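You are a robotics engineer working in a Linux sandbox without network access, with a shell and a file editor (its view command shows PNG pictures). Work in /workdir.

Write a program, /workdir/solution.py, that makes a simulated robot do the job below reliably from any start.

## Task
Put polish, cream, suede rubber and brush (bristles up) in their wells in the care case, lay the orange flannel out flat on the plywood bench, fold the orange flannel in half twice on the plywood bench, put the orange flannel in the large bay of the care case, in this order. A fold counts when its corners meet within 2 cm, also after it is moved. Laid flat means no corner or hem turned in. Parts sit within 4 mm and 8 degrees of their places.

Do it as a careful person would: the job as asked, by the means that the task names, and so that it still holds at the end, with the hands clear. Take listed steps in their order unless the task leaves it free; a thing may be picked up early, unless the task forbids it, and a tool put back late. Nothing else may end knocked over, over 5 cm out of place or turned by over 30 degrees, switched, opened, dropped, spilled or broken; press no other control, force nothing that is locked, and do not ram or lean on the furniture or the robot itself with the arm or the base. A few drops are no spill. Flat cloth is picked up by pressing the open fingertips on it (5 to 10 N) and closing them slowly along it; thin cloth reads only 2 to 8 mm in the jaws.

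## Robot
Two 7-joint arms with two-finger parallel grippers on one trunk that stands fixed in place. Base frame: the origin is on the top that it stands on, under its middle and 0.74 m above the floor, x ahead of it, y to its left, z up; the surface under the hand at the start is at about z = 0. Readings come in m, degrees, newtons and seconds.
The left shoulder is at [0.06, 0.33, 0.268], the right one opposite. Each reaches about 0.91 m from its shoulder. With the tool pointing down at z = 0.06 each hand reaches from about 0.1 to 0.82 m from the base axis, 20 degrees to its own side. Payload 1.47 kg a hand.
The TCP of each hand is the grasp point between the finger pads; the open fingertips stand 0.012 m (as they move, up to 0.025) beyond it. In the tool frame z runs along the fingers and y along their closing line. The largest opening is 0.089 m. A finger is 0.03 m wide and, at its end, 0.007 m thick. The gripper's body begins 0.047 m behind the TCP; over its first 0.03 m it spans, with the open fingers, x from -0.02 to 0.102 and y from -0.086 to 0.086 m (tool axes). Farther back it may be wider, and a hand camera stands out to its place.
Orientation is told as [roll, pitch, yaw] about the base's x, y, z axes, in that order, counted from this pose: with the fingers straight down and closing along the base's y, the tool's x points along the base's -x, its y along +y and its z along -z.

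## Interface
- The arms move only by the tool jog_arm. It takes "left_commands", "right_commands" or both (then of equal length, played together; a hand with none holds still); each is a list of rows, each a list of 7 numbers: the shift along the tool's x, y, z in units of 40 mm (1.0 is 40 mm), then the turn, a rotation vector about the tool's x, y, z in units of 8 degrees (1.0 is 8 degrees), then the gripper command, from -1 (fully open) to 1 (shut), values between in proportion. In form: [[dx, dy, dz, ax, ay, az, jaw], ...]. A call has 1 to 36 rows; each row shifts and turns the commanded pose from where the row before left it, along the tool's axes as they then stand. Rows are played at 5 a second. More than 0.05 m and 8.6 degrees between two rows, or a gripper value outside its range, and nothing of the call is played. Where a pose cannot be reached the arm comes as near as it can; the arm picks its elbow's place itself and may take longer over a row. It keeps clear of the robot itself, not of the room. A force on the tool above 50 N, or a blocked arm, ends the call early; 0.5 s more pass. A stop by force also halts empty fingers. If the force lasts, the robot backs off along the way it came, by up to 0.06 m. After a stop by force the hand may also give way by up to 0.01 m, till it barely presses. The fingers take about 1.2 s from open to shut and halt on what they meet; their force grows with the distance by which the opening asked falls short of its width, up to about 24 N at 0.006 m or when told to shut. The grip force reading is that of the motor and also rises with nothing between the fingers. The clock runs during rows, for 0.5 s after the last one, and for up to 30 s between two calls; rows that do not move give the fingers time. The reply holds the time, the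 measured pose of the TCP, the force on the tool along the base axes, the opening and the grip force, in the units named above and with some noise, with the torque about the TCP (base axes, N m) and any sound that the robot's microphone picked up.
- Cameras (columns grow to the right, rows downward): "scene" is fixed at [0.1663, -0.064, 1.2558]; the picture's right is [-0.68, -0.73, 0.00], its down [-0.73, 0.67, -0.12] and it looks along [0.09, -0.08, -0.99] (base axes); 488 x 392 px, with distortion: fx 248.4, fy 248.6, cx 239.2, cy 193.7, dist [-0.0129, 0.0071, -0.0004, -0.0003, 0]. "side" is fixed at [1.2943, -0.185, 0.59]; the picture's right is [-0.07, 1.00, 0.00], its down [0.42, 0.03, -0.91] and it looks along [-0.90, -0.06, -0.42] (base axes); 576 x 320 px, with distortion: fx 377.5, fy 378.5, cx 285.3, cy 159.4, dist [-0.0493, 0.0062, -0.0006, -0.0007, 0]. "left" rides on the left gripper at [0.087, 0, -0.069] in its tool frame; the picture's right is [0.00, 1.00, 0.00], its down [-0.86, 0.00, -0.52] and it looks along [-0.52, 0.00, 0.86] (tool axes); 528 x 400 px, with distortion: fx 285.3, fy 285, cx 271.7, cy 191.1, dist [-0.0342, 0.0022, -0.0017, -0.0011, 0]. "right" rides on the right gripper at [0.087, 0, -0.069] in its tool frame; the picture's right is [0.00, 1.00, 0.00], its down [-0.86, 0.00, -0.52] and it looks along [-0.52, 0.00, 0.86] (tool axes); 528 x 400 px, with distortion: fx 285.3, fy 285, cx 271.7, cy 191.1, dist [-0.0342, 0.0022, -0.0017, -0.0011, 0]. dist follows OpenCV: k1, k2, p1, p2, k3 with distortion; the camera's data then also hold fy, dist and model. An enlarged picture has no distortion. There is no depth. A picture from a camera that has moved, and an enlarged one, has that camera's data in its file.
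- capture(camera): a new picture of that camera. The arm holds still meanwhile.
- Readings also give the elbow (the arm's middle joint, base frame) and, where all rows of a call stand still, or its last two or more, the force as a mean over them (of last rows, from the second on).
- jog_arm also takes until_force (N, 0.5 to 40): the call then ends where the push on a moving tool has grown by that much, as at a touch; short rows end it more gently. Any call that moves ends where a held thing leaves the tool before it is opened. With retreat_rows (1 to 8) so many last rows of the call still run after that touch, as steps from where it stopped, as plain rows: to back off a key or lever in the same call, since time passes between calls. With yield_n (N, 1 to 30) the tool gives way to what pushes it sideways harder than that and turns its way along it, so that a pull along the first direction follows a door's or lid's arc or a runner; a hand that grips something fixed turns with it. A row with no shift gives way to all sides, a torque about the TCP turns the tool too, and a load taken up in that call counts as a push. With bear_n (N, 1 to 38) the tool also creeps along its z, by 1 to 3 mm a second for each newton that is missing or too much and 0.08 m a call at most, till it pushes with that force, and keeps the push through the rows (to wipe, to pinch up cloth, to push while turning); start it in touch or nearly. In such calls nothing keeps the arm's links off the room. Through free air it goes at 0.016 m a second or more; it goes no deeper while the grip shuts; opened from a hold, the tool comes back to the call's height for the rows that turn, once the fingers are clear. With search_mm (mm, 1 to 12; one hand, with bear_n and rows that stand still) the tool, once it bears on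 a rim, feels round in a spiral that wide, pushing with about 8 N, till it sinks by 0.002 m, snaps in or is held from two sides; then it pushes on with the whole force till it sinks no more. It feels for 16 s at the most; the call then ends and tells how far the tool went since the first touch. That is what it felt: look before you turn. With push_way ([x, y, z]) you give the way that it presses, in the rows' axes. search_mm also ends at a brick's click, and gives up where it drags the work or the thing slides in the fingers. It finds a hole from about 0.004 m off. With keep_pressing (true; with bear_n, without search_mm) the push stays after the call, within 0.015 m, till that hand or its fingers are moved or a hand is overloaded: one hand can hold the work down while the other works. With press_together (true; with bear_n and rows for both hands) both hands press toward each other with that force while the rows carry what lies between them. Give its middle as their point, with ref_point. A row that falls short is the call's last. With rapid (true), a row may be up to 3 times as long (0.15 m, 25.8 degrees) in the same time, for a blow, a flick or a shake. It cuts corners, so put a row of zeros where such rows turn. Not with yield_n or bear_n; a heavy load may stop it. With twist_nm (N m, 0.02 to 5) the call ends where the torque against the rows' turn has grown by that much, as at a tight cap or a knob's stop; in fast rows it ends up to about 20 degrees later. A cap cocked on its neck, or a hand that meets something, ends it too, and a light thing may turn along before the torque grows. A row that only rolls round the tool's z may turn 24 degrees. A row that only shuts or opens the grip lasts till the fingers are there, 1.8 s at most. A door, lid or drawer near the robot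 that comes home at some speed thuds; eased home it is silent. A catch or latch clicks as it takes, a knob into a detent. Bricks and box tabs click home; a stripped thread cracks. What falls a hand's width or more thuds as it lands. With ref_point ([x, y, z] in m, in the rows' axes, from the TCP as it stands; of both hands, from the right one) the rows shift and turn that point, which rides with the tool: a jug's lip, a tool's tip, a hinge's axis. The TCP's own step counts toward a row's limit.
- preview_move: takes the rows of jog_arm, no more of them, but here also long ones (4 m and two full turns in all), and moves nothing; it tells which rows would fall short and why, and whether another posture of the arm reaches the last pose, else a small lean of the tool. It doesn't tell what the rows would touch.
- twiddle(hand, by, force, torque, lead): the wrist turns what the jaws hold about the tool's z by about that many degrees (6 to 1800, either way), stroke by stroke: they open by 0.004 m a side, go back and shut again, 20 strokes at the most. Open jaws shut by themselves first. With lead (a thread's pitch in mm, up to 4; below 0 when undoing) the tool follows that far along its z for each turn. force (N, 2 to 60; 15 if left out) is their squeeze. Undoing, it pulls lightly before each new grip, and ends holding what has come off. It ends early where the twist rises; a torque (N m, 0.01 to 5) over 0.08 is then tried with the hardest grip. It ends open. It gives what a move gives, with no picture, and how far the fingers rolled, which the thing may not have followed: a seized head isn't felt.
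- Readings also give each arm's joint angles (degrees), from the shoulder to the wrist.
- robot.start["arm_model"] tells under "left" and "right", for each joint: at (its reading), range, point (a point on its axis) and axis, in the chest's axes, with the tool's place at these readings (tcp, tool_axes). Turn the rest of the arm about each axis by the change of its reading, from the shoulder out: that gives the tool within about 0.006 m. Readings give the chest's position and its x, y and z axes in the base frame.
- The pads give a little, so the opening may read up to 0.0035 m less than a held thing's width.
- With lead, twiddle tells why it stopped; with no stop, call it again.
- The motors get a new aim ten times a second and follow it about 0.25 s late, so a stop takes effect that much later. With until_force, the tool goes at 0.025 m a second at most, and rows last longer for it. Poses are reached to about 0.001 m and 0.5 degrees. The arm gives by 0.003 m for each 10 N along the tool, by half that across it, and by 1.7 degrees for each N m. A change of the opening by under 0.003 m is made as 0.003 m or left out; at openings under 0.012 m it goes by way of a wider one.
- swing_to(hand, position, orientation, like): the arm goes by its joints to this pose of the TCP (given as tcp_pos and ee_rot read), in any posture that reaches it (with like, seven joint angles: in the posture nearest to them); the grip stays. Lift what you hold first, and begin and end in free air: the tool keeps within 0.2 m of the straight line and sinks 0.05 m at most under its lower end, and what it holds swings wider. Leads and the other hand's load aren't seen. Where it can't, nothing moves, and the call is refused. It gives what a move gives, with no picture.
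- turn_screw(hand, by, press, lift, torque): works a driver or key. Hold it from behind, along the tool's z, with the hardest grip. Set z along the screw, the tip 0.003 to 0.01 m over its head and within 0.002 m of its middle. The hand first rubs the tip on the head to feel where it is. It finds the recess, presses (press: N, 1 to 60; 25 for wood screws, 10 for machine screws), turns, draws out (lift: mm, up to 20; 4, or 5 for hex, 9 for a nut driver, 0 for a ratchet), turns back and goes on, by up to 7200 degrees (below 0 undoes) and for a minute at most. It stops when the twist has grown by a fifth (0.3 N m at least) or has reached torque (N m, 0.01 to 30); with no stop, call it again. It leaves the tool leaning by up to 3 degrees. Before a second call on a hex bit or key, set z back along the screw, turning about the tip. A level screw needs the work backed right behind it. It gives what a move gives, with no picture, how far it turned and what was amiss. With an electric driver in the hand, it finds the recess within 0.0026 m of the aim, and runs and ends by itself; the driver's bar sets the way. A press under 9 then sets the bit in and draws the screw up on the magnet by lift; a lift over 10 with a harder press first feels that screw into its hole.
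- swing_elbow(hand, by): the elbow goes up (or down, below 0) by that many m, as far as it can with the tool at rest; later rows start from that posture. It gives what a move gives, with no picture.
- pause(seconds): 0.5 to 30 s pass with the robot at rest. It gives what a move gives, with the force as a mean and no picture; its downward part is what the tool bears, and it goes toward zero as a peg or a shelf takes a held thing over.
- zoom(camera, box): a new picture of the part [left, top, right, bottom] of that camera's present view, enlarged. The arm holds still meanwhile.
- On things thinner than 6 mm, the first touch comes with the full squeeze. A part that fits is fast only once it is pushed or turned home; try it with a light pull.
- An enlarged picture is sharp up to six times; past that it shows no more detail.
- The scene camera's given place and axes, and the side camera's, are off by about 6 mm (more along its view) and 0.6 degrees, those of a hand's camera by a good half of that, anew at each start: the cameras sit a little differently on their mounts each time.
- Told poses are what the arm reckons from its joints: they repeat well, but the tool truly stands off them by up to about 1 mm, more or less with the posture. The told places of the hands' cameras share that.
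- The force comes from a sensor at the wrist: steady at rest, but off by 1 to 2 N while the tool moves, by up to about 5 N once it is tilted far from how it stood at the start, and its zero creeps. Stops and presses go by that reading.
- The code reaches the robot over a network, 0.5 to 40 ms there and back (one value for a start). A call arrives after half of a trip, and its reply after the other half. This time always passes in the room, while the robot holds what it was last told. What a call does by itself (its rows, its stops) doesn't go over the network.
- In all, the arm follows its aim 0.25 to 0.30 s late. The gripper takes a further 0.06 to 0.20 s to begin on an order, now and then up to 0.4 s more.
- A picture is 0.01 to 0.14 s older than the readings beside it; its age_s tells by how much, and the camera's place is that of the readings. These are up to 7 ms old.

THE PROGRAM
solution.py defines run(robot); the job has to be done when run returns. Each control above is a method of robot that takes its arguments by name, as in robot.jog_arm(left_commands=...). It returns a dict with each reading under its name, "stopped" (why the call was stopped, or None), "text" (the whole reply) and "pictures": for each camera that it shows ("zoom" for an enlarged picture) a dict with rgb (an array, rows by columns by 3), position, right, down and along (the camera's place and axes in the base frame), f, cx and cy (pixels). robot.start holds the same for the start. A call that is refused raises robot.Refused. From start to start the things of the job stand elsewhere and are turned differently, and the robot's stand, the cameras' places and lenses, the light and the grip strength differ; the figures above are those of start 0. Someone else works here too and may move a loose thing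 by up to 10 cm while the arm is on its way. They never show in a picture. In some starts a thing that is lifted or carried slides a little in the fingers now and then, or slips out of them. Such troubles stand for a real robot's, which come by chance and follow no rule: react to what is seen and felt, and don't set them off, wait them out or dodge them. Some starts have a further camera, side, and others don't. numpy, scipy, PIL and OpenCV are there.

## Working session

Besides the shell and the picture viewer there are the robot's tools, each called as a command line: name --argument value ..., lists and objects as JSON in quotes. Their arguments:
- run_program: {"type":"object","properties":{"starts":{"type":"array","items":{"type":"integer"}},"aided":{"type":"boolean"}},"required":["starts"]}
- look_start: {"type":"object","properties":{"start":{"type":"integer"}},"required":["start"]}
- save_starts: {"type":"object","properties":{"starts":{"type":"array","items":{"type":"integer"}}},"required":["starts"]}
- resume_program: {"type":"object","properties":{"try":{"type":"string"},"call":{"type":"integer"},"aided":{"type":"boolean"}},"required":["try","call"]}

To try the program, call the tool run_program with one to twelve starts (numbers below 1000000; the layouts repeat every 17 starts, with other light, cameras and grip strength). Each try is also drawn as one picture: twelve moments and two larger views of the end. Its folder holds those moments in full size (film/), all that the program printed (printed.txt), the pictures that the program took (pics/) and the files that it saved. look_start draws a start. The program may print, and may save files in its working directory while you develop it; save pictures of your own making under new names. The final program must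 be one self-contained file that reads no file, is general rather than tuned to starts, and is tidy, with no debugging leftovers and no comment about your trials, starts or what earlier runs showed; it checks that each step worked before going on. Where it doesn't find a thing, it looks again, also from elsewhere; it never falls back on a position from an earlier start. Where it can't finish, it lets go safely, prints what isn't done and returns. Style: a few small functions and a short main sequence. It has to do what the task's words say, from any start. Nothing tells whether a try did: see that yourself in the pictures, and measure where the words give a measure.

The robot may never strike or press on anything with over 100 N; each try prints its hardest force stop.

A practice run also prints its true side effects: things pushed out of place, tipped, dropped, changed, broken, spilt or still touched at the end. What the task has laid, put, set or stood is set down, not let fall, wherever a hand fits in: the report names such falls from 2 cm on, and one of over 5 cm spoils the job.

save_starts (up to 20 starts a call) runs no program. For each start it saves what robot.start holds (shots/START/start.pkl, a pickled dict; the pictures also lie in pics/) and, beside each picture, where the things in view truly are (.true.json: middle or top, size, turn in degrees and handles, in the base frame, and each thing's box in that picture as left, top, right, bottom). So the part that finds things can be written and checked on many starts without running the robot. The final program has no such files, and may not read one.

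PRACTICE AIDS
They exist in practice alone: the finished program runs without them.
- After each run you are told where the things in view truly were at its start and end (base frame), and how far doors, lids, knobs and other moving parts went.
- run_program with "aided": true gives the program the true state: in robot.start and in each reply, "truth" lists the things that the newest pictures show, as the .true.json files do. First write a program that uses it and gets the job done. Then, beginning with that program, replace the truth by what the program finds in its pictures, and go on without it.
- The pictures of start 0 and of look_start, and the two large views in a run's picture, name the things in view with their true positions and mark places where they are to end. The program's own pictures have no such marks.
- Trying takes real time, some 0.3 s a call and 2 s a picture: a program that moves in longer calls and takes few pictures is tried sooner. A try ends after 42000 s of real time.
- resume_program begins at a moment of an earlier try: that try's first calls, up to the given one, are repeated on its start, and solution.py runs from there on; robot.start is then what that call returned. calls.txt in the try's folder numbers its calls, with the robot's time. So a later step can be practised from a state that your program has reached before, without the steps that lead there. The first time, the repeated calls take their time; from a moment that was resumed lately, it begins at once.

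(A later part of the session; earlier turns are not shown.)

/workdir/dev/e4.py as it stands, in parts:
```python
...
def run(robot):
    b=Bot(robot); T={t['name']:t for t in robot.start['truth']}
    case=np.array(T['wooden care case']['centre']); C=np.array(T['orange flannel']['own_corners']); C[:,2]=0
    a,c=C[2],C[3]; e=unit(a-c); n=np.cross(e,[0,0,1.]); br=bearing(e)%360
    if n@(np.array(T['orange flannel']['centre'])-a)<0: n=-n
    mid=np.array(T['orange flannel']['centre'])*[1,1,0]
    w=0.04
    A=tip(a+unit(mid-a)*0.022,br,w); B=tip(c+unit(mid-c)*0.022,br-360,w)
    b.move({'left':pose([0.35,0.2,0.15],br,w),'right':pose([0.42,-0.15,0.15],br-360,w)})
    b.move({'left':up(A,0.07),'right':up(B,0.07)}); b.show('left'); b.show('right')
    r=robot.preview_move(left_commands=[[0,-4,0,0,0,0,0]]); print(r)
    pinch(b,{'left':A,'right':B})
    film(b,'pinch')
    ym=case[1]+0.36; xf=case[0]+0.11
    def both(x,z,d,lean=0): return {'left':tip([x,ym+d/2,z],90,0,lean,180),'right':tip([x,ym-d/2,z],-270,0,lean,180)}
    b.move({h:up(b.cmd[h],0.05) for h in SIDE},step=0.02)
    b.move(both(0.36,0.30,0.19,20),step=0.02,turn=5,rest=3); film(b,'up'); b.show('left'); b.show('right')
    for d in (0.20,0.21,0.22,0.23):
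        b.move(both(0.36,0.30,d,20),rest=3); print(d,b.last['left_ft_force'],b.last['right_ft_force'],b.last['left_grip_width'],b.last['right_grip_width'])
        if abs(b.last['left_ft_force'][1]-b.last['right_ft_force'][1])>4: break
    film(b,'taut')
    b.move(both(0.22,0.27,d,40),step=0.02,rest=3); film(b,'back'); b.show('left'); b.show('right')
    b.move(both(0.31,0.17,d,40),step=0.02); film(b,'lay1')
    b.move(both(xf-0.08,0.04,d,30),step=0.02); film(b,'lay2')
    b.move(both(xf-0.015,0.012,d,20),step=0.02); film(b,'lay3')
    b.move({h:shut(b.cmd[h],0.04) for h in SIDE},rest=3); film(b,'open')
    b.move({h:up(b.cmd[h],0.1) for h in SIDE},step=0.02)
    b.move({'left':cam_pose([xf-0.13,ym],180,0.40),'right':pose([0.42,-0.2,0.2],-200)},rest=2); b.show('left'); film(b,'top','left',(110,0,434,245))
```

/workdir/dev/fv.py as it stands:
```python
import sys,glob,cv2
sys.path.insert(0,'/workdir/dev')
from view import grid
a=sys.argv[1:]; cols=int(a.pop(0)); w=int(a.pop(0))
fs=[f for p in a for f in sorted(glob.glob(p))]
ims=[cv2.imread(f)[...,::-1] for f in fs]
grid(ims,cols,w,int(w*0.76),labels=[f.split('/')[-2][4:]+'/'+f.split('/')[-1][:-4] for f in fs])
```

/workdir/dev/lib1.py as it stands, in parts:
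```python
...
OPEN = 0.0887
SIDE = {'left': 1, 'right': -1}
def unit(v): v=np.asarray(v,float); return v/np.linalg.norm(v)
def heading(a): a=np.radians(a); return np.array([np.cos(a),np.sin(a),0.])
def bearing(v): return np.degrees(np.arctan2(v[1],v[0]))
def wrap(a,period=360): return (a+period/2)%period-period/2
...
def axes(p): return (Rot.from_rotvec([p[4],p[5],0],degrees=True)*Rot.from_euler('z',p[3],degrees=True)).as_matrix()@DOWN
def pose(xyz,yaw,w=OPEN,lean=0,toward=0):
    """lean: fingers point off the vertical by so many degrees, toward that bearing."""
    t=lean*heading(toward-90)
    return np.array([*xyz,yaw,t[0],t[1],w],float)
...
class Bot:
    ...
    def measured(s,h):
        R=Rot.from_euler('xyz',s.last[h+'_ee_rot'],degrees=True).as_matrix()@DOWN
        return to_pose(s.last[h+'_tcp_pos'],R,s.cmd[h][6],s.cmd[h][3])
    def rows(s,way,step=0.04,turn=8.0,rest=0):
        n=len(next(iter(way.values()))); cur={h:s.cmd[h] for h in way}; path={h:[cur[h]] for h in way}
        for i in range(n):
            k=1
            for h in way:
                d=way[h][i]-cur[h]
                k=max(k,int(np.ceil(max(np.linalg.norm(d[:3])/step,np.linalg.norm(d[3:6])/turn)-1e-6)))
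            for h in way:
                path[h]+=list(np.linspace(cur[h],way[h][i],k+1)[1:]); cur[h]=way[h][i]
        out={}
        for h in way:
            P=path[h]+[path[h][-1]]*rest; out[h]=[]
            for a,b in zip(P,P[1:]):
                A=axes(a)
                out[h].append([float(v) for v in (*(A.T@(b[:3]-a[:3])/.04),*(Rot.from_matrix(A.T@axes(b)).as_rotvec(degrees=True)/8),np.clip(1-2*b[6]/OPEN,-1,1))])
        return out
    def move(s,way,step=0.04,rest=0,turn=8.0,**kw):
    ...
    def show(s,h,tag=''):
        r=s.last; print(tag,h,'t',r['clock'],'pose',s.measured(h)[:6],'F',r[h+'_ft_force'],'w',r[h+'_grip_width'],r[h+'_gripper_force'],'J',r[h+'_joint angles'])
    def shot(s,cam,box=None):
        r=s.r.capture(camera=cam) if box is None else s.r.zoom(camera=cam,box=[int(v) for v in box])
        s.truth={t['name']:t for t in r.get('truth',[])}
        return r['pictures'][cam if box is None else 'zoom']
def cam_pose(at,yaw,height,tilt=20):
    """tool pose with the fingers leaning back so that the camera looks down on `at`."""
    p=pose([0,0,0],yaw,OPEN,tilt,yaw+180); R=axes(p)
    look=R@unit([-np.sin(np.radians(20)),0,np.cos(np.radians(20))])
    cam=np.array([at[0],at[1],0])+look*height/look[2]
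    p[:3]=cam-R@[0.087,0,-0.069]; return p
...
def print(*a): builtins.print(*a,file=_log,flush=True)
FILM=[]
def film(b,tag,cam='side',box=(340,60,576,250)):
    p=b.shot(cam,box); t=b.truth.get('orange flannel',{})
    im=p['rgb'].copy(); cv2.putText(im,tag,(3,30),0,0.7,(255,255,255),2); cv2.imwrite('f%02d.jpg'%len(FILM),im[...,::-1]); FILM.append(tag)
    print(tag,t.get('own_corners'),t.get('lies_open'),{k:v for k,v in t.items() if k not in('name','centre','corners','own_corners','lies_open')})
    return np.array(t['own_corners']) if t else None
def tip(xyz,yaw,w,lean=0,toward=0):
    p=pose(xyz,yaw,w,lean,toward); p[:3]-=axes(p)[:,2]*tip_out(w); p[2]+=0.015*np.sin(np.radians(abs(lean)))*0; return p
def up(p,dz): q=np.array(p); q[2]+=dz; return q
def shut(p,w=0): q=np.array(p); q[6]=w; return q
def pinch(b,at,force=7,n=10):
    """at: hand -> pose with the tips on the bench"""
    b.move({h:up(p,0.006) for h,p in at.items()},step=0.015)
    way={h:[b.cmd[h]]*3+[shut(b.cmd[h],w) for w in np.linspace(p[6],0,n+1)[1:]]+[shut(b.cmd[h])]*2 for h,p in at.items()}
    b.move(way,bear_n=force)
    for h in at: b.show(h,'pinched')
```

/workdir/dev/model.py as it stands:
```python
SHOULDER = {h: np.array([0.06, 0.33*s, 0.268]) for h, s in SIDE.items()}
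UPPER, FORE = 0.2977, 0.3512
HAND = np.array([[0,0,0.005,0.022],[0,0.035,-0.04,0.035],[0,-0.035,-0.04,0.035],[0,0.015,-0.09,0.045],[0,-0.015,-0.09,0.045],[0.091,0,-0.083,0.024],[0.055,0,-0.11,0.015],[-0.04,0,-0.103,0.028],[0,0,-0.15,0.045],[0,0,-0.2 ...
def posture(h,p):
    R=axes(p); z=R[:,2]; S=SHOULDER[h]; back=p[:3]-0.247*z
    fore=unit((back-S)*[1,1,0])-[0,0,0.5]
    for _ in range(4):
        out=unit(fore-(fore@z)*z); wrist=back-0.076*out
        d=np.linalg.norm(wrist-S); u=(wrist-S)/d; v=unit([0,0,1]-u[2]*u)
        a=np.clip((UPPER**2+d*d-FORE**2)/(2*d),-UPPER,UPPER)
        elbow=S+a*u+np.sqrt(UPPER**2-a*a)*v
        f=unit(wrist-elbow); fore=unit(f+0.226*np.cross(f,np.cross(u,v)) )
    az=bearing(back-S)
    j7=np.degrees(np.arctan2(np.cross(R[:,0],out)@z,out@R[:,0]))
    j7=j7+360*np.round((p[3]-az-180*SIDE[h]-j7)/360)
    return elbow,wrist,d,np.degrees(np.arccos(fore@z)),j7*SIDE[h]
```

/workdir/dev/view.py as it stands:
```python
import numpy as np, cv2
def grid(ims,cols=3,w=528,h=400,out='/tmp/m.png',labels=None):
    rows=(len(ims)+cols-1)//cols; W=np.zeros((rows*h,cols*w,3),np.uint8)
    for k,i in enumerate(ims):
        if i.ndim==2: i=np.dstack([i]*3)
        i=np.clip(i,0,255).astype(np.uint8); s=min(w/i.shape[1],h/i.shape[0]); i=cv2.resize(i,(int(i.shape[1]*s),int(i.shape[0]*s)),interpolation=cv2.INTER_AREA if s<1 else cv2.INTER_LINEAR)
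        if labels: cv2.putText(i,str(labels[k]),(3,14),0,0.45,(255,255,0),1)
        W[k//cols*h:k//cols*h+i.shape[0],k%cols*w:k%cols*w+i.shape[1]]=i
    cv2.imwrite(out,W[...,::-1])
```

```bash
cd /workdir; cat >> dev/model.py <<'E'
import itertools
WALL=[-0.188]
def balls(h,p):
    elbow,wrist,d,j6,j7=posture(h,p)
    hand=np.c_[p[:3]+HAND[:,:3]@axes(p).T,HAND[:,3]]
    arm=np.c_[np.r_[np.linspace(wrist,elbow,5),np.linspace(elbow,SHOULDER[h],4)[1:]],[.06]*8]
    return hand,arm,min(d-0.14,0.642-d,(165-abs(j7))*.001,(j6-8)*.002,elbow[0]-WALL[0]-0.10)
def gap(a,b): return (np.linalg.norm(a[:,None,:3]-b[None,:,:3],axis=2)-a[:,None,3]-b[None,:,3]).min()
POSTS=np.array([[x,y,z,r] for x,y,r,top in((.06,.33,.06,.3),(.06,-.33,.06,.3),(0,0,.045,.7)) for z in np.arange(0.02,top,.04)])
def room(poses):
    out=[]; body=[]
    for h,p in poses.items():
        hand,arm,m=balls(h,p); body.append(np.r_[hand,arm]); out+=[m,gap(hand,POSTS),(hand[3:,2]-hand[3:,3]).min()]
    if len(body)==2: out.append(gap(*body))
    return min(out)
def path_room(way,n=3):
    k=len(next(iter(way.values())))
    return min(room({h:w[i]+(w[i+1]-w[i])*t for h,w in way.items()}) for i in range(k-1) for t in np.linspace(0,1,n+1)[(i>0):])
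def yaws(h,yaw,period=180):
    return [y for y in (yaw%period+period*np.arange(-6,6)) if -90<y*SIDE[h]<400]
E
cat > dev/cl.py <<'E'
L=0.28
HOME={'left':pose([0.40,0.24,0.16],180,0.04),'right':pose([0.42,-0.18,0.16],-180,0.04)}
def lay_plan(b,pts,ins,w,case):
    ym=case[1]+0.355; best=None
    for order in ((0,1),(1,0)):
        P=dict(zip(SIDE,[pts[i] for i in order])); N=dict(zip(SIDE,[ins[i] for i in order]))
        turn=wrap(90-bearing(P['left']-P['right'])); opts={}
        for h in SIDE:
            opts[h]=[]
            for y in yaws(h,bearing(N[h])+90):
                ye=y+turn; ye+=wrap(90-ye,180)
                for lean in (0,12,-12,24,-24):
                    a=tip(P[h],y,w,lean,y); e=tip([0.36,ym+SIDE[h]*0.1,0.33],ye,0,15,180); f=tip([case[0]+0.12,ym+SIDE[h]*0.12,0.01],ye,0,20,180)
                    way=[up(a,0.06),a,up(a,0.06),e,f]
                    m=path_room({h:way},2)
                    if m>0: opts[h].append((way,abs(lean)*0.0003))
        for (l,cl),(r,cr) in itertools.product(opts['left'],opts['right']):
            m=min(0.03,path_room({'left':l,'right':r},2))-cl-cr
            if best is None or m>best[0]: best=(m,l,r)
    return best
def lay(b,pts,ins,case,w=0.04,tag=''):
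    m,l,r=lay_plan(b,pts,ins,w,case); print('plan',m,l[1],r[1],l[3][3],r[3][3])
    b.move({'left':shut(up(HOME['left'],0),w)+[0,0,0,l[0][3]-180,0,0,0],'right':HOME['right']+[0,0,0,r[0][3]+180,0,0,0]})
    b.move({'left':l[0],'right':r[0]})
    pinch(b,{'left':l[1],'right':r[1]})
    b.move({'left':[shut(l[2]),l[3]],'right':[shut(r[2]),r[3]]},step=0.025,turn=6,rest=3)
    ym=case[1]+0.355; xf=case[0]+0.135
    def both(x,z,d,lean=0): return {h:tip([x,ym+SIDE[h]*d/2,z],b.cmd[h][3],0,lean,180) for h in SIDE}
    b.move(both(0.36,0.33,0.29,15),step=0.004,until_force=2); b.show('left'); b.show('right')
    d=b.cmd['left'][1]-b.cmd['right'][1]; print('span',d); d-=0.002
    b.move(both(0.36,0.33,d,15),rest=3); film(b,tag+'taut'); b.show('left'); b.show('right')
    b.move(both(0.19,0.29,d,40),step=0.025,rest=3); film(b,tag+'back')
    way=[both(0.27,0.235,d,40),both(xf-0.10,0.07,d,35),both(xf-0.05,0.025,d,30),both(xf-0.02,0.008,d,30)]
    b.move({h:[w[h] for w in way] for h in SIDE},step=0.025); film(b,tag+'lay')
    b.move({h:shut(b.cmd[h],0.03) for h in SIDE},rest=3)
    b.move({h:b.cmd[h]+[0.03,0,0.08,0,0,0,0] for h in SIDE},step=0.02)
    return top(b,case,tag)
def top(b,case,tag):
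    b.move({'left':cam_pose([0.40,case[1]+0.34],180,0.38,10),'right':HOME['right']},rest=2)
    return film(b,tag+'top','left',(100,0,444,260))
E
cat > dev/e6.py <<'E'
def run(robot):
    b=Bot(robot); T={t['name']:t for t in robot.start['truth']}
    case=np.array(T['wooden care case']['centre']); WALL[0]=case[0]-0.63
    C=np.array(T['orange flannel']['own_corners']); mid=np.array(T['orange flannel']['centre'])
    for it in range(3):
        C[:,2]=0; mid[2]=0
        i=2 if it==0 else max(range(4),key=lambda i:-abs(np.linalg.norm(C[i]-C[(i+1)%4])-L)+0.01*(i==0))
        a,c=C[i],C[(i+1)%4]; e=unit(a-c); n=np.cross(e,[0,0,1.]); n*=np.sign(n@(mid-a)); print('pair',i)
        if it==0: pts=[a+unit(mid-a)*0.018,c+unit(mid-c)*0.018]
        else: pts=[a-e*0.015+n*0.012,c+e*0.015+n*0.012]
        C=lay(b,pts,[n,n],case,tag=str(it)); t=b.truth['orange flannel']; mid=np.array(t['centre'])
        if t['lies_open']>0.97: break
E
cat dev/lib1.py dev/model.py dev/cl.py dev/e6.py > solution.py
```

```text
(no output)
```

run_program --starts '[1,6,11]' --aided true

```text
start 1: the program ran to its end; ended at 139 s after 48 calls; force stops 1, the hardest at 60 N; side effects: none; picture: runs/007_start1/film.png
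truly, at the start (base frame, m): red polish tin middle [0.222, -0.365, 0.025], turned 90.0 degrees; blue cream jar middle [0.134, -0.107, 0.021], turned 119.0 degrees; shoe brush middle [0.153, -0.213, 0.026], turned 161.0 degrees; grey suede rubber middle [0.153, 0.005, 0.012], turned 36.0 degrees; orange flannel middle [0.257, 0.154, 0.018], its own corners [[0.348, 0.184, 0.013], [0.241, 0.222, 0.001], [0.165, 0.089, 0.001], [0.339, 0.09, 0.002]], 26% lying open; plywood bench top [0.152, -0.26, 0.0], turned 90.0 degrees; large bay of the care case top [0.392, -0.282, 0.017], turned 90.0 degrees; wooden care case middle [0.392, -0.21, 0.027], turned 90.0 degrees; care kit board middle [0.337, -0.21, 0.006], turned 90.0 degrees
truly, at the end (base frame, m): red polish tin middle [0.222, -0.365, 0.025], turned 90.0 degrees; blue cream jar middle [0.134, -0.107, 0.021], turned 119.0 degrees; shoe brush middle [0.153, -0.213, 0.026], turned 161.0 degrees; grey suede rubber middle [0.153, 0.005, 0.012], turned 36.0 degrees; orange flannel middle [0.451, 0.113, 0.006], its own corners [[0.422, -0.046, 0.059], [0.288, 0.185, 0.001], [0.493, 0.288, 0.001], [0.509, 0.019, 0.002]], 61% lying open; plywood bench top [0.152, -0.26, 0.0], turned 90.0 degrees; large bay of the care case top [0.392, -0.282, 0.017], turned 90.0 degrees; wooden care case middle [0.392, -0.209, 0.027], turned 90.0 degrees; care kit board middle [0.337, -0.21, 0.006], turned 90.0 degrees
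truly, parts that move: near heel margin turns from 0 (shut) to 80 (open) degrees: 77.1 at the start, 77.1 to 77.1 on the way, 77.1 at the end; far heel margin turns from 0 (shut) to 80 (open) degrees: 74.5 at the start, 74.5 to 74.5 on the way, 74.5 at the end; near waist margin turns from 0 (shut) to 80 (open) degrees: 75.9 at the start, 75.9 to 75.9 on the way, 75.9 at the end; far waist margin turns from 0 (shut) to 80 (open) degrees: 74.1 at the start, 74.1 to 74.1 on the way, 74.1 at the end

start 6: the program crashed; ended at 50 s after 18 calls; force stops 0; side effects: none; picture: runs/007_start6/film.png
truly, at the start (base frame, m): red polish tin middle [0.222, -0.315, 0.025], turned 90.0 degrees; blue cream jar middle [0.138, 0.018, 0.021], turned 156.0 degrees; shoe brush middle [0.222, -0.195, 0.028], turned 90.0 degrees; grey suede rubber middle [0.138, -0.055, 0.016], turned -90.0 degrees; orange flannel middle [0.274, 0.186, 0.016], its own corners [[0.365, 0.192, 0.001], [0.273, 0.252, 0.002], [0.18, 0.205, 0.01], [0.352, 0.089, 0.003]], 30% lying open; plywood bench top [0.152, -0.21, 0.0], turned 90.0 degrees; large bay of the care case top [0.392, -0.232, 0.017], turned 90.0 degrees; wooden care case middle [0.392, -0.16, 0.027], turned 90.0 degrees; care kit board middle [0.337, -0.16, 0.006], turned 90.0 degrees
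truly, at the end (base frame, m): red polish tin middle [0.222, -0.315, 0.025], turned 90.0 degrees; blue cream jar middle [0.138, 0.018, 0.021], turned 156.0 degrees; shoe brush middle [0.222, -0.195, 0.028], turned 90.0 degrees; grey suede rubber middle [0.138, -0.055, 0.016], turned -90.0 degrees; orange flannel middle [0.46, 0.344, 0.013], its own corners [[0.298, 0.378, 0.001], [0.434, 0.281, 0.007], [0.499, 0.34, 0.049], [0.389, 0.33, 0.001]], 25% lying open; plywood bench top [0.152, -0.21, 0.0], turned 90.0 degrees; large bay of the care case top [0.392, -0.233, 0.017], turned 90.0 degrees; wooden care case middle [0.392, -0.16, 0.027], turned 90.0 degrees; care kit board middle [0.337, -0.16, 0.006], turned 90.0 degrees
Traceback (most recent call last):
  File "solution.py", line 181, in run
    C=lay(b,pts,[n,n],case,tag=str(it)); t=b.truth['orange flannel']; mid=np.array(t['centre'])
  File "solution.py", line 152, in lay
    m,l,r=lay_plan(b,pts,ins,w,case); print('plan',m,l[1],r[1],l[3][3],r[3][3])
    ^^^^^
TypeError: cannot unpack non-iterable NoneType object

start 11: the program ran to its end; ended at 126 s after 49 calls; force stops 0; side effects: none; picture: runs/007_start11/film.png
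truly, at the start (base frame, m): red polish tin middle [0.222, -0.315, 0.025], turned 90.0 degrees; blue cream jar middle [0.13, -0.108, 0.021], turned -84.0 degrees; shoe brush middle [0.222, -0.195, 0.028], turned 90.0 degrees; grey suede rubber middle [0.125, -0.019, 0.012], turned 5.0 degrees; orange flannel middle [0.381, 0.199, 0.017], its own corners [[0.472, 0.214, 0.001], [0.364, 0.272, 0.002], [0.271, 0.184, 0.001], [0.473, 0.125, 0.003]], 32% lying open; plywood bench top [0.152, -0.21, 0.0], turned 90.0 degrees; large bay of the care case top [0.392, -0.232, 0.017], turned 90.0 degrees; wooden care case middle [0.392, -0.16, 0.027], turned 90.0 degrees; care kit board middle [0.337, -0.16, 0.006], turned 90.0 degrees
truly, at the end (base frame, m): red polish tin middle [0.222, -0.315, 0.025], turned 90.0 degrees; blue cream jar middle [0.13, -0.108, 0.021], turned -84.0 degrees; shoe brush middle [0.222, -0.195, 0.028], turned 90.0 degrees; grey suede rubber middle [0.125, -0.019, 0.012], turned 5.0 degrees; orange flannel middle [0.46, 0.257, 0.008], its own corners [[0.521, 0.064, 0.008], [0.541, 0.339, 0.004], [0.43, 0.245, 0.009], [0.298, 0.256, 0.004]], 50% lying open; plywood bench top [0.152, -0.21, 0.0], turned 90.0 degrees; large bay of the care case top [0.392, -0.233, 0.017], turned 90.0 degrees; wooden care case middle [0.392, -0.16, 0.027], turned 90.0 degrees; care kit board middle [0.337, -0.16, 0.006], turned 90.0 degrees
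```

```bash
cd /workdir; grep -h -e STOP -e SHORT -e top\  -e plan -e span -e pair runs/007_start*/log.txt | sed 's/  */ /g' | cut -c1-200;  python3 dev/fv.py 6 266 'runs/007_start*/f*.jpg'
```

```text
pair 2
plan -0.025506771782875373 [ 0.3347 0.1011 0.0223 180.3293 -0.1379 23.9996 0.04 ] [ 0.1797 0.0994 0.0244 -179.6707 -0. 0. 0.04 ] 270.0 -89.99999999999997
STOP stopped in row 14 (left hand): the held thing left the tool; the commanded pose is now the measured one
span 0.29
0top [[0.382, 0.097, 0.001], [0.288, -0.034, 0.035], [0.531, -0.012, 0.013], [0.279, -0.019, 0.003]] 0.39 {'top_z': 0.035}
pair 2
plan 0.0054401002226472685 [ 0.5256 -0.0001 0.0223 181.5911 -0.6664 23.9907 0.04 ] [ 0.2838 -0.0069 0.0223 -178.4089 0.6664 -23.9907 0.04 ] 270.0 -90.0
STOP stopped in row 4 (right hand): the force on the tool passed its limit at 60 N (the readings are from after the stop); the commanded pose is now the measured one
span 0.2874
1top [[0.301, 0.266, 0.001], [0.29, 0.297, 0.009], [0.505, 0.303, 0.001], [0.25, 0.31, 0.001]] 0.34 {'top_z': 0.053}
pair 2
plan -0.00518120042859003 [ 0.4996 0.2911 0.0223 178.4276 0.6586 23.991 0.04 ] [ 0.2647 0.2976 0.0244 -181.5724 0. 0. 0.04 ] 270.0 -90.0
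SHORT right [-0.0011 -0.0002 -0.0051 -0.1398 -0.2667 0.1006 0. ] 
span 0.2338
2top [[0.422, -0.046, 0.059], [0.288, 0.185, 0.001], [0.493, 0.288, 0.001], [0.509, 0.019, 0.002]] 0.61 {'top_z': 0.059}
pair 2
plan -0.004292862944219071 [ 0.2888 0.1864 0.0244 163.718 0. 0. 0.04 ] [ 0.4685 0.1335 0.0223 -196.282 6.7288 23.0374 0.04 ] 90.0 -270.0
STOP stopped in row 10 (right hand): the held thing left the tool; the commanded pose is now the measured one
span 0.2897
SHORT left [ 0.0038 0.0025 0.0054 0.017 -0.2698 0.1935 0. ] 
SHORT left [-0.0099 -0.0011 -0.0216 0.0842 0.4951 -0.2262 0. ] 
SHORT right [-0.0096 -0.0005 -0.0226 0.0558 -0.333 0.0582 0. ] 
0top [[0.264, 0.33, 0.001], [0.389, 0.374, 0.015], [0.503, 0.355, 0.026], [0.286, 0.214, 0.001]] 0.44 {'top_z': 0.04}
pair 2
plan 0.016240100222647325 [ 0.4839 0.3569 0.0244 213.0146 -0. 0. 0.04 ] [ 0.2878 0.2295 0.0238 -146.9854 6.5382 -10.0624 0.04 ] 270.0 -90.0
SHORT right [-0. 0.0012 -0.0049 -0.1537 -0.3637 0.3008 0. ] 
span 0.2925
SHORT left [-0.0065 -0.0012 -0.0157 -0.3269 0.067 0.1001 0. ] 
SHORT right [-0.0088 0.0018 -0.0215 0.1805 0.0907 0. 0. ] 
1top [[0.294, 0.357, 0.012], [0.459, 0.348, 0.029], [0.377, 0.371, 0.001], [0.333, 0.287, 0.001]] 0.28 {'top_z': 0.039}
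pair 0
plan -0.03415977023712461 [ 0.4533 0.3363 0.0223 176.8779 1.3071 23.9644 0.04 ] [ 0.3033 0.3445 0.0238 -183.1221 -0.6536 -11.9822 0.04 ] 270.0 -90.0
span 0.24409999999999998
SHORT left [0.0032 0.0007 0.0061 0.5354 0.201 0.6017 0. ] 
SHORT left [-0.0165 0.0004 -0.0391 -0.0557 -0.1774 -0.5011 0. ] 
SHORT right [-0.0188 -0.0008 -0.0491 -0.2 0.1037 -0.3002 0. ] 
2top [[0.521, 0.064, 0.008], [0.541, 0.339, 0.004], [0.43, 0.245, 0.009], [0.298, 0.256, 0.004]] 0.5 {'top_z': 0.038}
pair 2
plan 0.0018356512051630417 [ 0.2018 0.1986 0.0238 146.0035 6.7097 9.9489 0.04 ] [ 0.3489 0.0975 0.0223 -213.9965 13.4194 19.8977 0.04 ] 90.0 -270.0
STOP stopped in row 3 (right hand): the held thing left the tool; the commanded pose is now the measured one
span 0.28869999999999996
SHORT left [ 0.0008 0.002 0.0052 -0.0295 0.3552 0.272 0. ] 
SHORT left [-0.0077 -0.0001 -0.0208 0.0548 0.1211 -0.1113 0. ] 
SHORT right [-0.0075 -0.0002 -0.0208 0.0119 0.284 -0.2901 0. ] 
0top [[0.298, 0.378, 0.001], [0.434, 0.281, 0.007], [0.499, 0.34, 0.049], [0.389, 0.33, 0.001]] 0.25 {'top_z': 0.049}
pair 0
```

View /tmp/m.png

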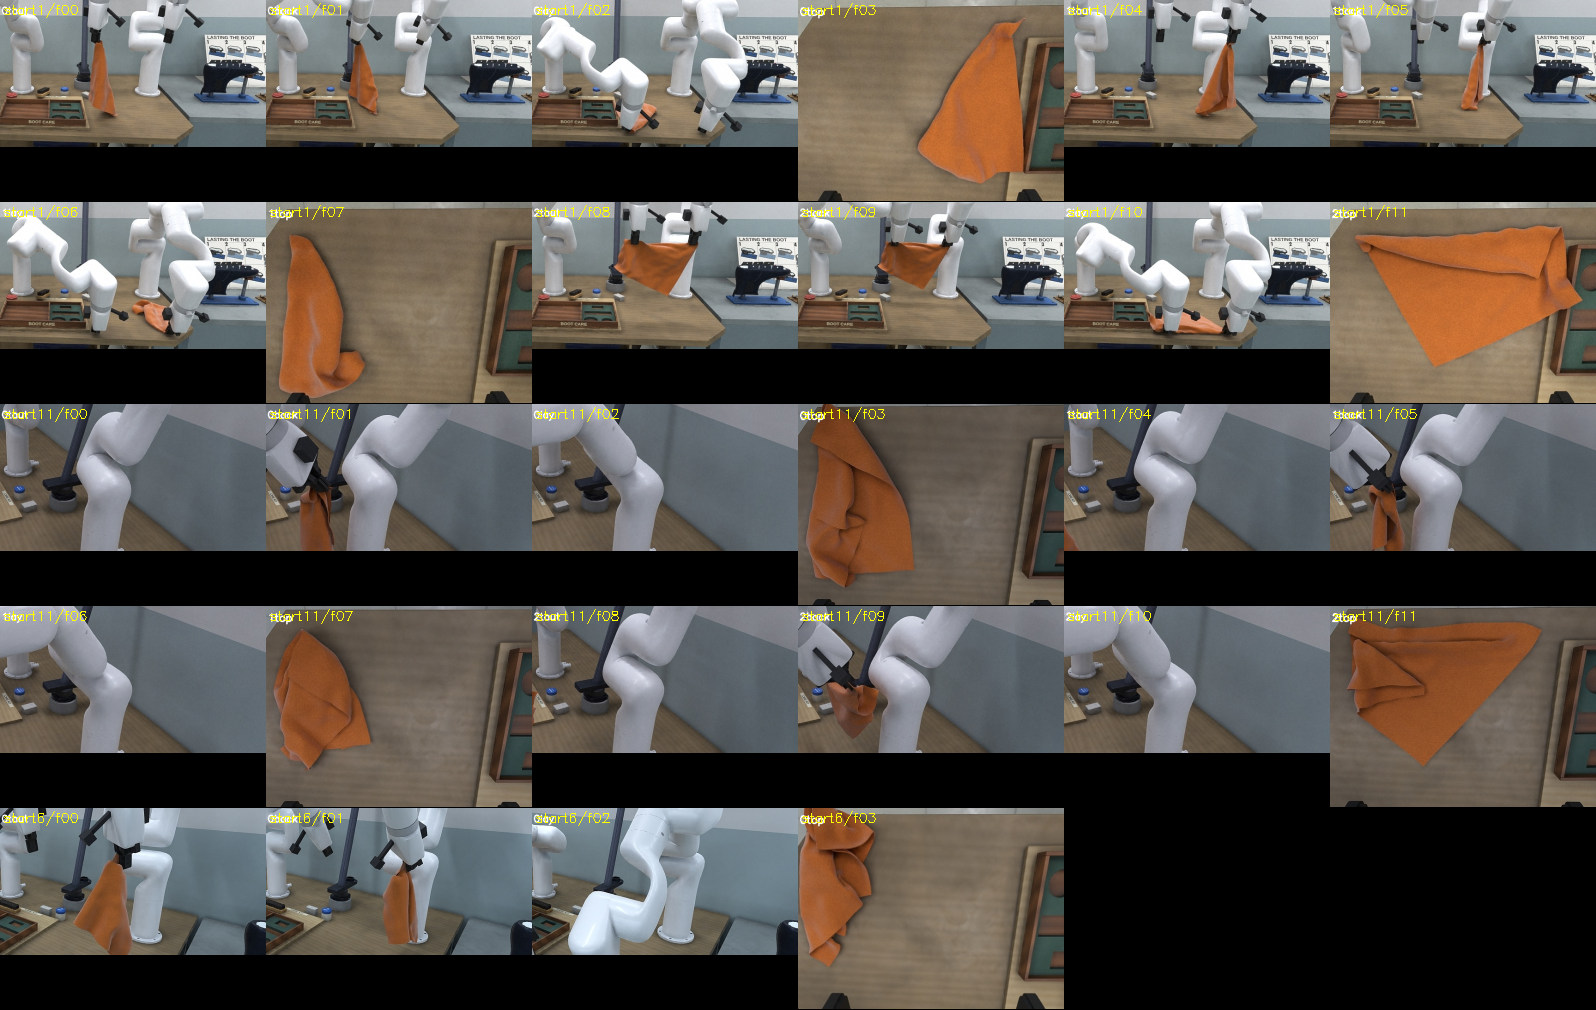

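```bash
cd /workdir; python3 - <<'E'
s=open('dev/lib1.py').read()
s=s.replace("""        for h in way:
            s.cmd[h]=way[h][-1].copy(); m=s.measured(h); e=m-s.cmd[h]
""","""        for k in range(3):
            if ok and not kw and any(np.linalg.norm((s.measured(h)-way[h][-1])[:3])>0.003 for h in way):
                print('lag',[(s.measured(h)-way[h][-1])[:3] for h in way]); s.last=s.r.pause(seconds=0.5)
        for h in way:
            s.cmd[h]=way[h][-1].copy(); m=s.measured(h); e=m-s.cmd[h]
""")
open('dev/lib1.py','w').write(s)
E
cat > dev/e7.py <<'E'
def peek(b,tag,at,half=0.05,cam='right'):
    p=b.shot(cam) if not hasattr(b,'pk') else b.pk
    b.pk=p
    d=at-p['position']; z=d@p['along']; u=p['f']*(d@p['right'])/z+p['cx']; v=p['f']*(d@p['down'])/z+p['cy']; r=p['f']*half/z
    q=b.shot(cam,[u-r*1.3,v-r,u+r*1.3,v+r]); im=q['rgb'][::-1,::-1].copy()
    t=b.truth.get('orange flannel',{}); print(tag,b.last['left_grip_width'],b.last['left_gripper_force'],b.last['left_ft_force'],b.last['left_tcp_pos'],t.get('own_corners',[0]*4)[3])
    cv2.putText(im,tag,(3,50),0,1,(255,255,255),2); cv2.imwrite('f%02d.jpg'%len(FILM),im[...,::-1]); FILM.append(tag)
def run(robot):
    b=Bot(robot); T={t['name']:t for t in robot.start['truth']}
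    C=np.array(T['orange flannel']['own_corners']); c=C[3]*[1,1,0]
    b.move({'left':pose([0.42,0.25,0.15],270,0.04),'right':pose([0.45,-0.1,0.25],-90)})
    b.move({'right':pose([0.42,0.04,0.13],-270,OPEN,40,90)},rest=2)
    e=heading(98); n=heading(188)
    for name,a,w,lean in (('off',0.012,0.04,0),('on',0.025,0.03,0),('wide',0.01,0.06,0),('lean',0.012,0.04,24)):
        P=tip(c+e*0.018+n*a,278,w,lean,278)
        b.move({'left':up(P,0.04)},rest=2); b.move({'left':up(P,0.005)},step=0.015)
        b.move({'left':[b.cmd['left']]*4},bear_n=7); peek(b,name+'0',c+n*0.015+[0,0.018,0.02])
        b.move({'left':[shut(b.cmd['left'],x) for x in np.linspace(w,0.016,6)[1:]]},bear_n=7); peek(b,name+'1',c+n*0.015+[0,0.018,0.02])
        b.move({'left':[shut(b.cmd['left'],x) for x in (0.012,0.008,0.004,0,0,0)]},bear_n=7); peek(b,name+'2',c+n*0.015+[0,0.018,0.02])
        b.move({'left':up(b.cmd['left'],0.03)},step=0.015,rest=2); peek(b,name+'3',c+n*0.015+[0,0.018,0.03])
        b.move({'left':up(b.cmd['left'],-0.024)-np.r_[n*0.008,0,0,0,0]},step=0.015); b.move({'left':shut(b.cmd['left'],w+0.01)},rest=3)
        b.move({'left':up(b.cmd['left'],0.05)},step=0.015,rest=3); peek(b,name+'4',c+n*0.015+[0,0.018,0.02])
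        c=np.array(b.truth['orange flannel']['own_corners'][3])*[1,1,0]
E
cat dev/lib1.py dev/model.py dev/cl.py dev/e7.py > solution.py
```

```text
(no output)
```

run_program --starts '[0]' --aided true

```text
start 0: the program ran to its end; ended at 133 s after 107 calls; force stops 0; side effects: none; picture: runs/008_start0/film.png
truly, at the start (base frame, m): red polish tin middle [0.272, -0.315, 0.025], turned 90.0 degrees; blue cream jar middle [0.285, 0.074, 0.02], turned -176.0 degrees; shoe brush middle [0.247, -0.17, 0.028], turned 169.0 degrees; grey suede rubber middle [0.292, -0.058, 0.024], turned -130.0 degrees; orange flannel middle [0.347, 0.228, 0.019], its own corners [[0.432, 0.246, 0.001], [0.34, 0.307, 0.001], [0.243, 0.209, 0.011], [0.421, 0.149, 0.005]], 28% lying open; plywood bench top [0.202, -0.21, 0.0], turned 90.0 degrees; large bay of the care case top [0.442, -0.233, 0.017], turned 90.0 degrees; wooden care case middle [0.442, -0.16, 0.027], turned 90.0 degrees; care kit board middle [0.387, -0.16, 0.006], turned 90.0 degrees
truly, at the end (base frame, m): red polish tin middle [0.272, -0.315, 0.025], turned 90.0 degrees; blue cream jar middle [0.285, 0.074, 0.02], turned -176.0 degrees; shoe brush middle [0.247, -0.17, 0.028], turned 169.0 degrees; grey suede rubber middle [0.292, -0.058, 0.024], turned -130.0 degrees; orange flannel middle [0.36, 0.221, 0.016], its own corners [[0.444, 0.251, 0.001], [0.34, 0.307, 0.001], [0.239, 0.18, 0.001], [0.472, 0.158, 0.009]], 37% lying open; plywood bench top [0.202, -0.21, 0.0], turned 90.0 degrees; large bay of the care case top [0.442, -0.233, 0.017], turned 90.0 degrees; wooden care case middle [0.442, -0.16, 0.027], turned 90.0 degrees; care kit board middle [0.387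, -0.16, 0.006], turned 90.0 degrees
```

```bash
cd /workdir; cat runs/008_start*/log.txt | sed 's/  */ /g' | cut -c1-200;  python3 dev/fv.py 5 320 'runs/008_start*/f*.jpg'
```

```text
off0 0.0396 1.8 [-1.9, -0.2, 8.7] [0.4079, 0.1647, 0.0256] [0.423, 0.145, 0.006]
off1 0.0136 0.4 [-0.5, -0.5, 5.1] [0.4075, 0.1644, 0.0266] [0.415, 0.151, 0.011]
off2 0.0092 20.1 [-1.0, -1.1, 7.0] [0.4079, 0.1645, 0.0264] [0.413, 0.151, 0.013]
lag [array([-0.0013, 0.0007, -0.0028])]
lag [array([-0.0014, 0.0008, -0.0029])]
lag [array([-0.0013, 0.0008, -0.0029])]
off3 0.0092 19.9 [0.1, 0.0, 0.1] [0.4066, 0.1653, 0.0535] [0.411, 0.152, 0.039]
lag [array([-0.0013, 0.0003, -0.0027])]
lag [array([-0.0014, 0.0008, -0.0026])]
lag [array([-0.0014, 0.0008, -0.0026])]
lag [array([-0.0014, 0.0008, -0.0027])]
lag [array([-0.0014, 0.0008, -0.0027])]
lag [array([-0.0014, 0.0008, -0.0027])]
off4 0.05 0.1 [0.1, 0.2, 0.3] [0.4148, 0.1661, 0.0798] [0.439, 0.156, 0.004]
lag [array([-0.0013, 0.0009, -0.0027])]
lag [array([-0.0012, 0.0009, -0.0026])]
lag [array([-0.0012, 0.0008, -0.0026])]
lag [array([-0.0012, 0.001 , -0.0029])]
lag [array([-0.0012, 0.0012, -0.0028])]
lag [array([-0.0012, 0.0012, -0.0028])]
on0 0.0304 0.8 [-1.1, 1.5, 7.7] [0.4117, 0.1708, 0.0263] [0.442, 0.152, 0.004]
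on1 0.0145 1.3 [0.0, 0.1, 6.5] [0.4121, 0.1707, 0.0267] [0.436, 0.152, 0.001]
on2 0.0024 23.8 [-0.4, 0.2, 8.5] [0.412, 0.1705, 0.0263] [0.43, 0.151, 0.001]
lag [array([-0.0018, 0.0008, -0.0036])]
lag [array([-0.0018, 0.0008, -0.0036])]
lag [array([-0.0018, 0.0008, -0.0036])]
on3 0.0024 23.2 [0.1, 0.1, -0.1] [0.4102, 0.1713, 0.0527] [0.424, 0.152, 0.016]
lag [array([-0.0011, 0.001 , -0.0034])]
lag [array([-0.0013, 0.0012, -0.0033])]
lag [array([-0.0013, 0.0012, -0.0033])]
lag [array([-0.0013, 0.0012, -0.0034])]
lag [array([-0.0013, 0.0012, -0.0034])]
lag [array([-0.0013, 0.0012, -0.0034])]
lag [array([-0.0016, 0.0004, -0.0037])]
lag [array([-0.0017, 0.0004, -0.0038])]
lag [array([-0.0016, 0.0004, -0.0038])]
on4 0.0396 0.0 [0.0, 0.1, -0.1] [0.4183, 0.172, 0.0785] [0.448, 0.156, 0.004]
lag [array([-0.0015, 0.0008, -0.0038])]
lag [array([-0.0016, 0.0009, -0.0038])]
lag [array([-0.0016, 0.0009, -0.0038])]
lag [array([-0.002 , 0.0009, -0.0036])]
lag [array([-0.002 , 0.0008, -0.0034])]
lag [array([-0.002 , 0.0008, -0.0034])]
wide0 0.0612 1.5 [-0.9, 0.3, 5.8] [0.4345, 0.1729, 0.022] [0.448, 0.155, 0.004]
wide1 0.0151 1.8 [-1.9, -0.2, 6.9] [0.4346, 0.1719, 0.0267] [0.443, 0.152, 0.003]
wide2 0.006 10.2 [0.4, 0.6, 7.5] [0.4364, 0.1725, 0.03] [0.439, 0.154, 0.011]
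lag [array([-0.003 , 0.0004, -0.0031])]
lag [array([-0.0031, 0.0004, -0.0032])]
lag [array([-0.0031, 0.0003, -0.0032])]
wide3 0.0027 24.0 [0.0, -0.1, 0.0] [0.4333, 0.1728, 0.0568] [0.436, 0.156, 0.038]
lag [array([-0.0023, 0.0006, -0.003 ])]
lag [array([-0.0026, 0.0008, -0.003 ])]
lag [array([-0.0026, 0.0008, -0.003 ])]
lag [array([-0.0026, 0.0009, -0.003 ])]
lag [array([-0.0026, 0.0009, -0.003 ])]
lag [array([-0.0026, 0.0008, -0.003 ])]
lag [array([-0.0024, 0.0005, -0.0037])]
lag [array([-0.0024, 0.0005, -0.0038])]
lag [array([-0.0024, 0.0005, -0.0038])]
wide4 0.0704 0.1 [-0.1, -0.1, -0.1] [0.4419, 0.1741, 0.0822] [0.458, 0.155, 0.01]
lag [array([-0.0024, 0.001 , -0.0035])]
lag [array([-0.0024, 0.001 , -0.0034])]
lag [array([-0.0024, 0.001 , -0.0034])]
lean0 0.0405 1.6 [-0.8, -1.1, 5.9] [0.4399, 0.1819, 0.0282] [0.458, 0.155, 0.01]
lean1 0.0148 1.1 [-0.6, -1.0, 5.6] [0.4397, 0.1824, 0.0293] [0.461, 0.158, 0.01]
lean2 0.0032 7.0 [-2.0, 0.1, 6.9] [0.4398, 0.1826, 0.0289] [0.456, 0.161, 0.009]
lean3 0.0032 6.8 [-0.2, -0.1, -0.5] [0.4392, 0.1824, 0.056] [0.455, 0.162, 0.034]
lean4 0.0503 0.0 [-0.1, -0.3, -0.4] [0.4467, 0.1837, 0.0821] [0.472, 0.158, 0.009]
```

View /tmp/m.png

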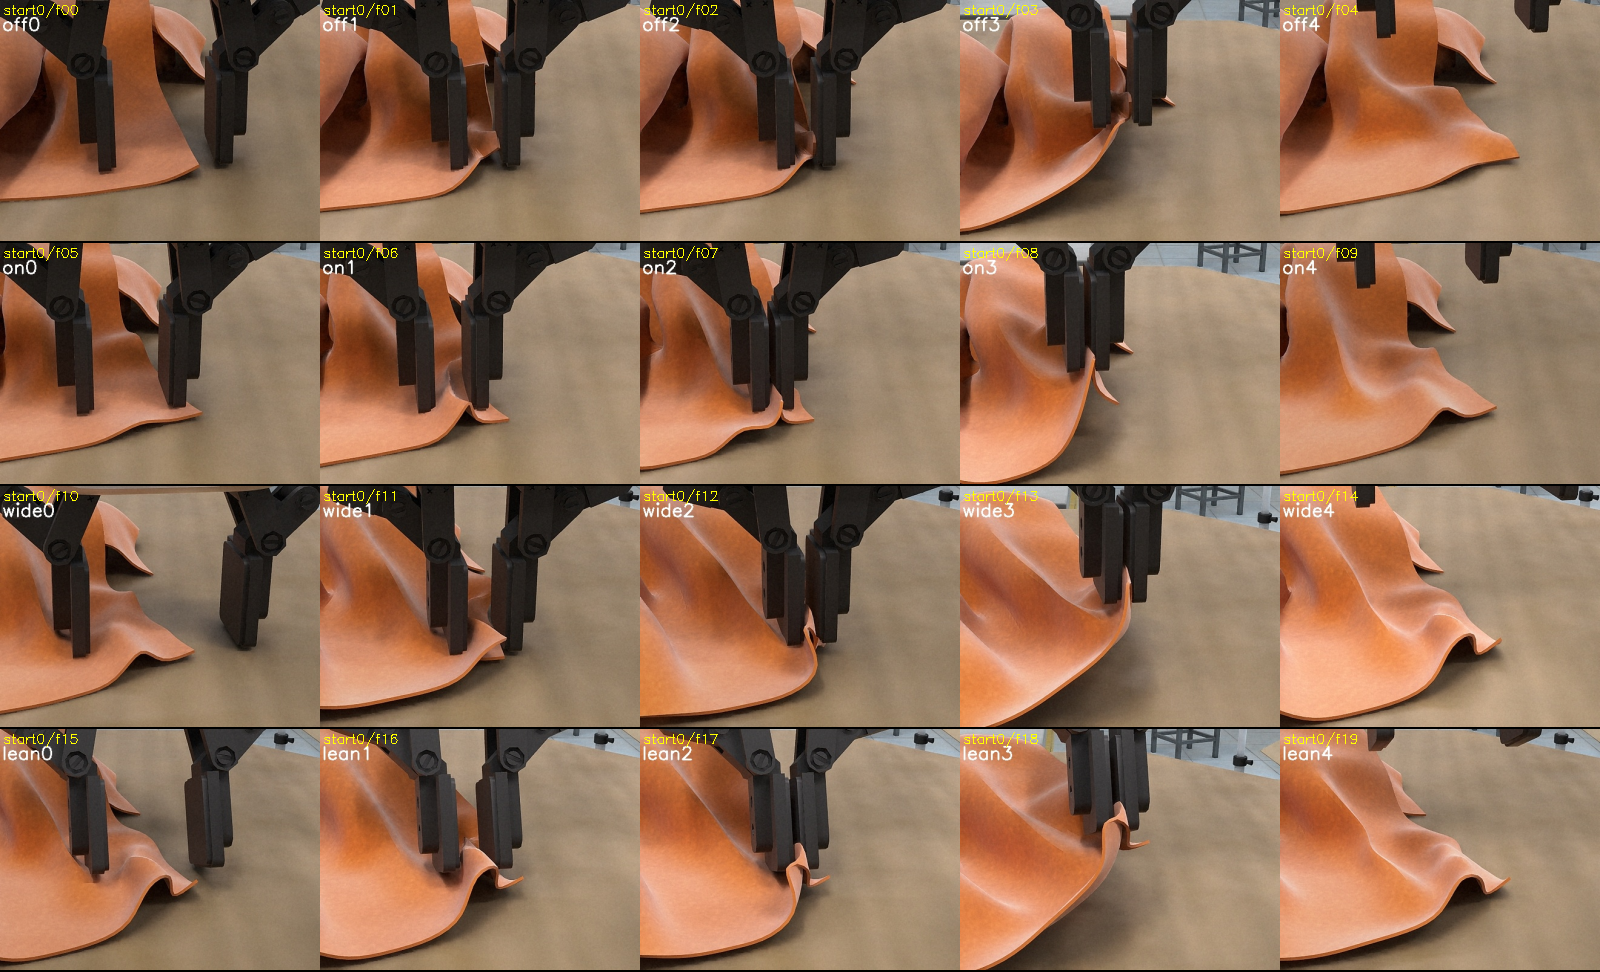

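```bash
cd /workdir; grep -h -e pinched -e STOP runs/007_start*/log.txt | sed 's/  */ /g; s/J .*//; s/pose \[.*\] F/F/' | cut -c1-120
```

```text
pinched left t 26.7 F [-0.3, 0.3, 6.0] w 0.0004 23.8 
pinched right t 26.7 F [-0.2, -1.2, 7.2] w 0.0023 11.1 
STOP stopped in row 14 (left hand): the held thing left the tool; the commanded pose is now the measured one
STOP stopped in row 4 (right hand): the force on the tool passed its limit at 60 N (the readings are from after the stop
pinched left t 69.9 F [0.7, -1.3, 6.9] w 0.002 23.6 
pinched right t 69.9 F [-0.5, -1.2, 8.2] w 0.0 19.7 
pinched left t 116.3 F [-1.4, -1.9, 9.1] w 0.0088 24.4 
pinched right t 116.3 F [0.7, -0.7, 6.7] w 0.0036 9.8 
pinched left t 20.1 F [-1.3, 1.3, 7.4] w 0.0032 6.3 
pinched right t 20.1 F [-0.6, -3.3, 7.2] w 0.0012 5.5 
STOP stopped in row 10 (right hand): the held thing left the tool; the commanded pose is now the measured one
pinched left t 62.3 F [-1.1, 0.3, 6.9] w 0.002 28.0 
pinched right t 62.3 F [0.3, -1.4, 6.8] w 0.0 25.8 
pinched left t 102.1 F [0.0, 0.7, 7.7] w 0.0081 16.1 
pinched right t 102.1 F [-1.0, -2.0, 6.9] w 0.002 10.2 
pinched left t 13.3 F [-1.1, -0.7, 8.3] w 0.004 28.2 
pinched right t 13.3 F [0.4, 0.4, 7.1] w 0.0 28.2 
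STOP stopped in row 3 (right hand): the held thing left the tool; the commanded pose is now the measured one
```

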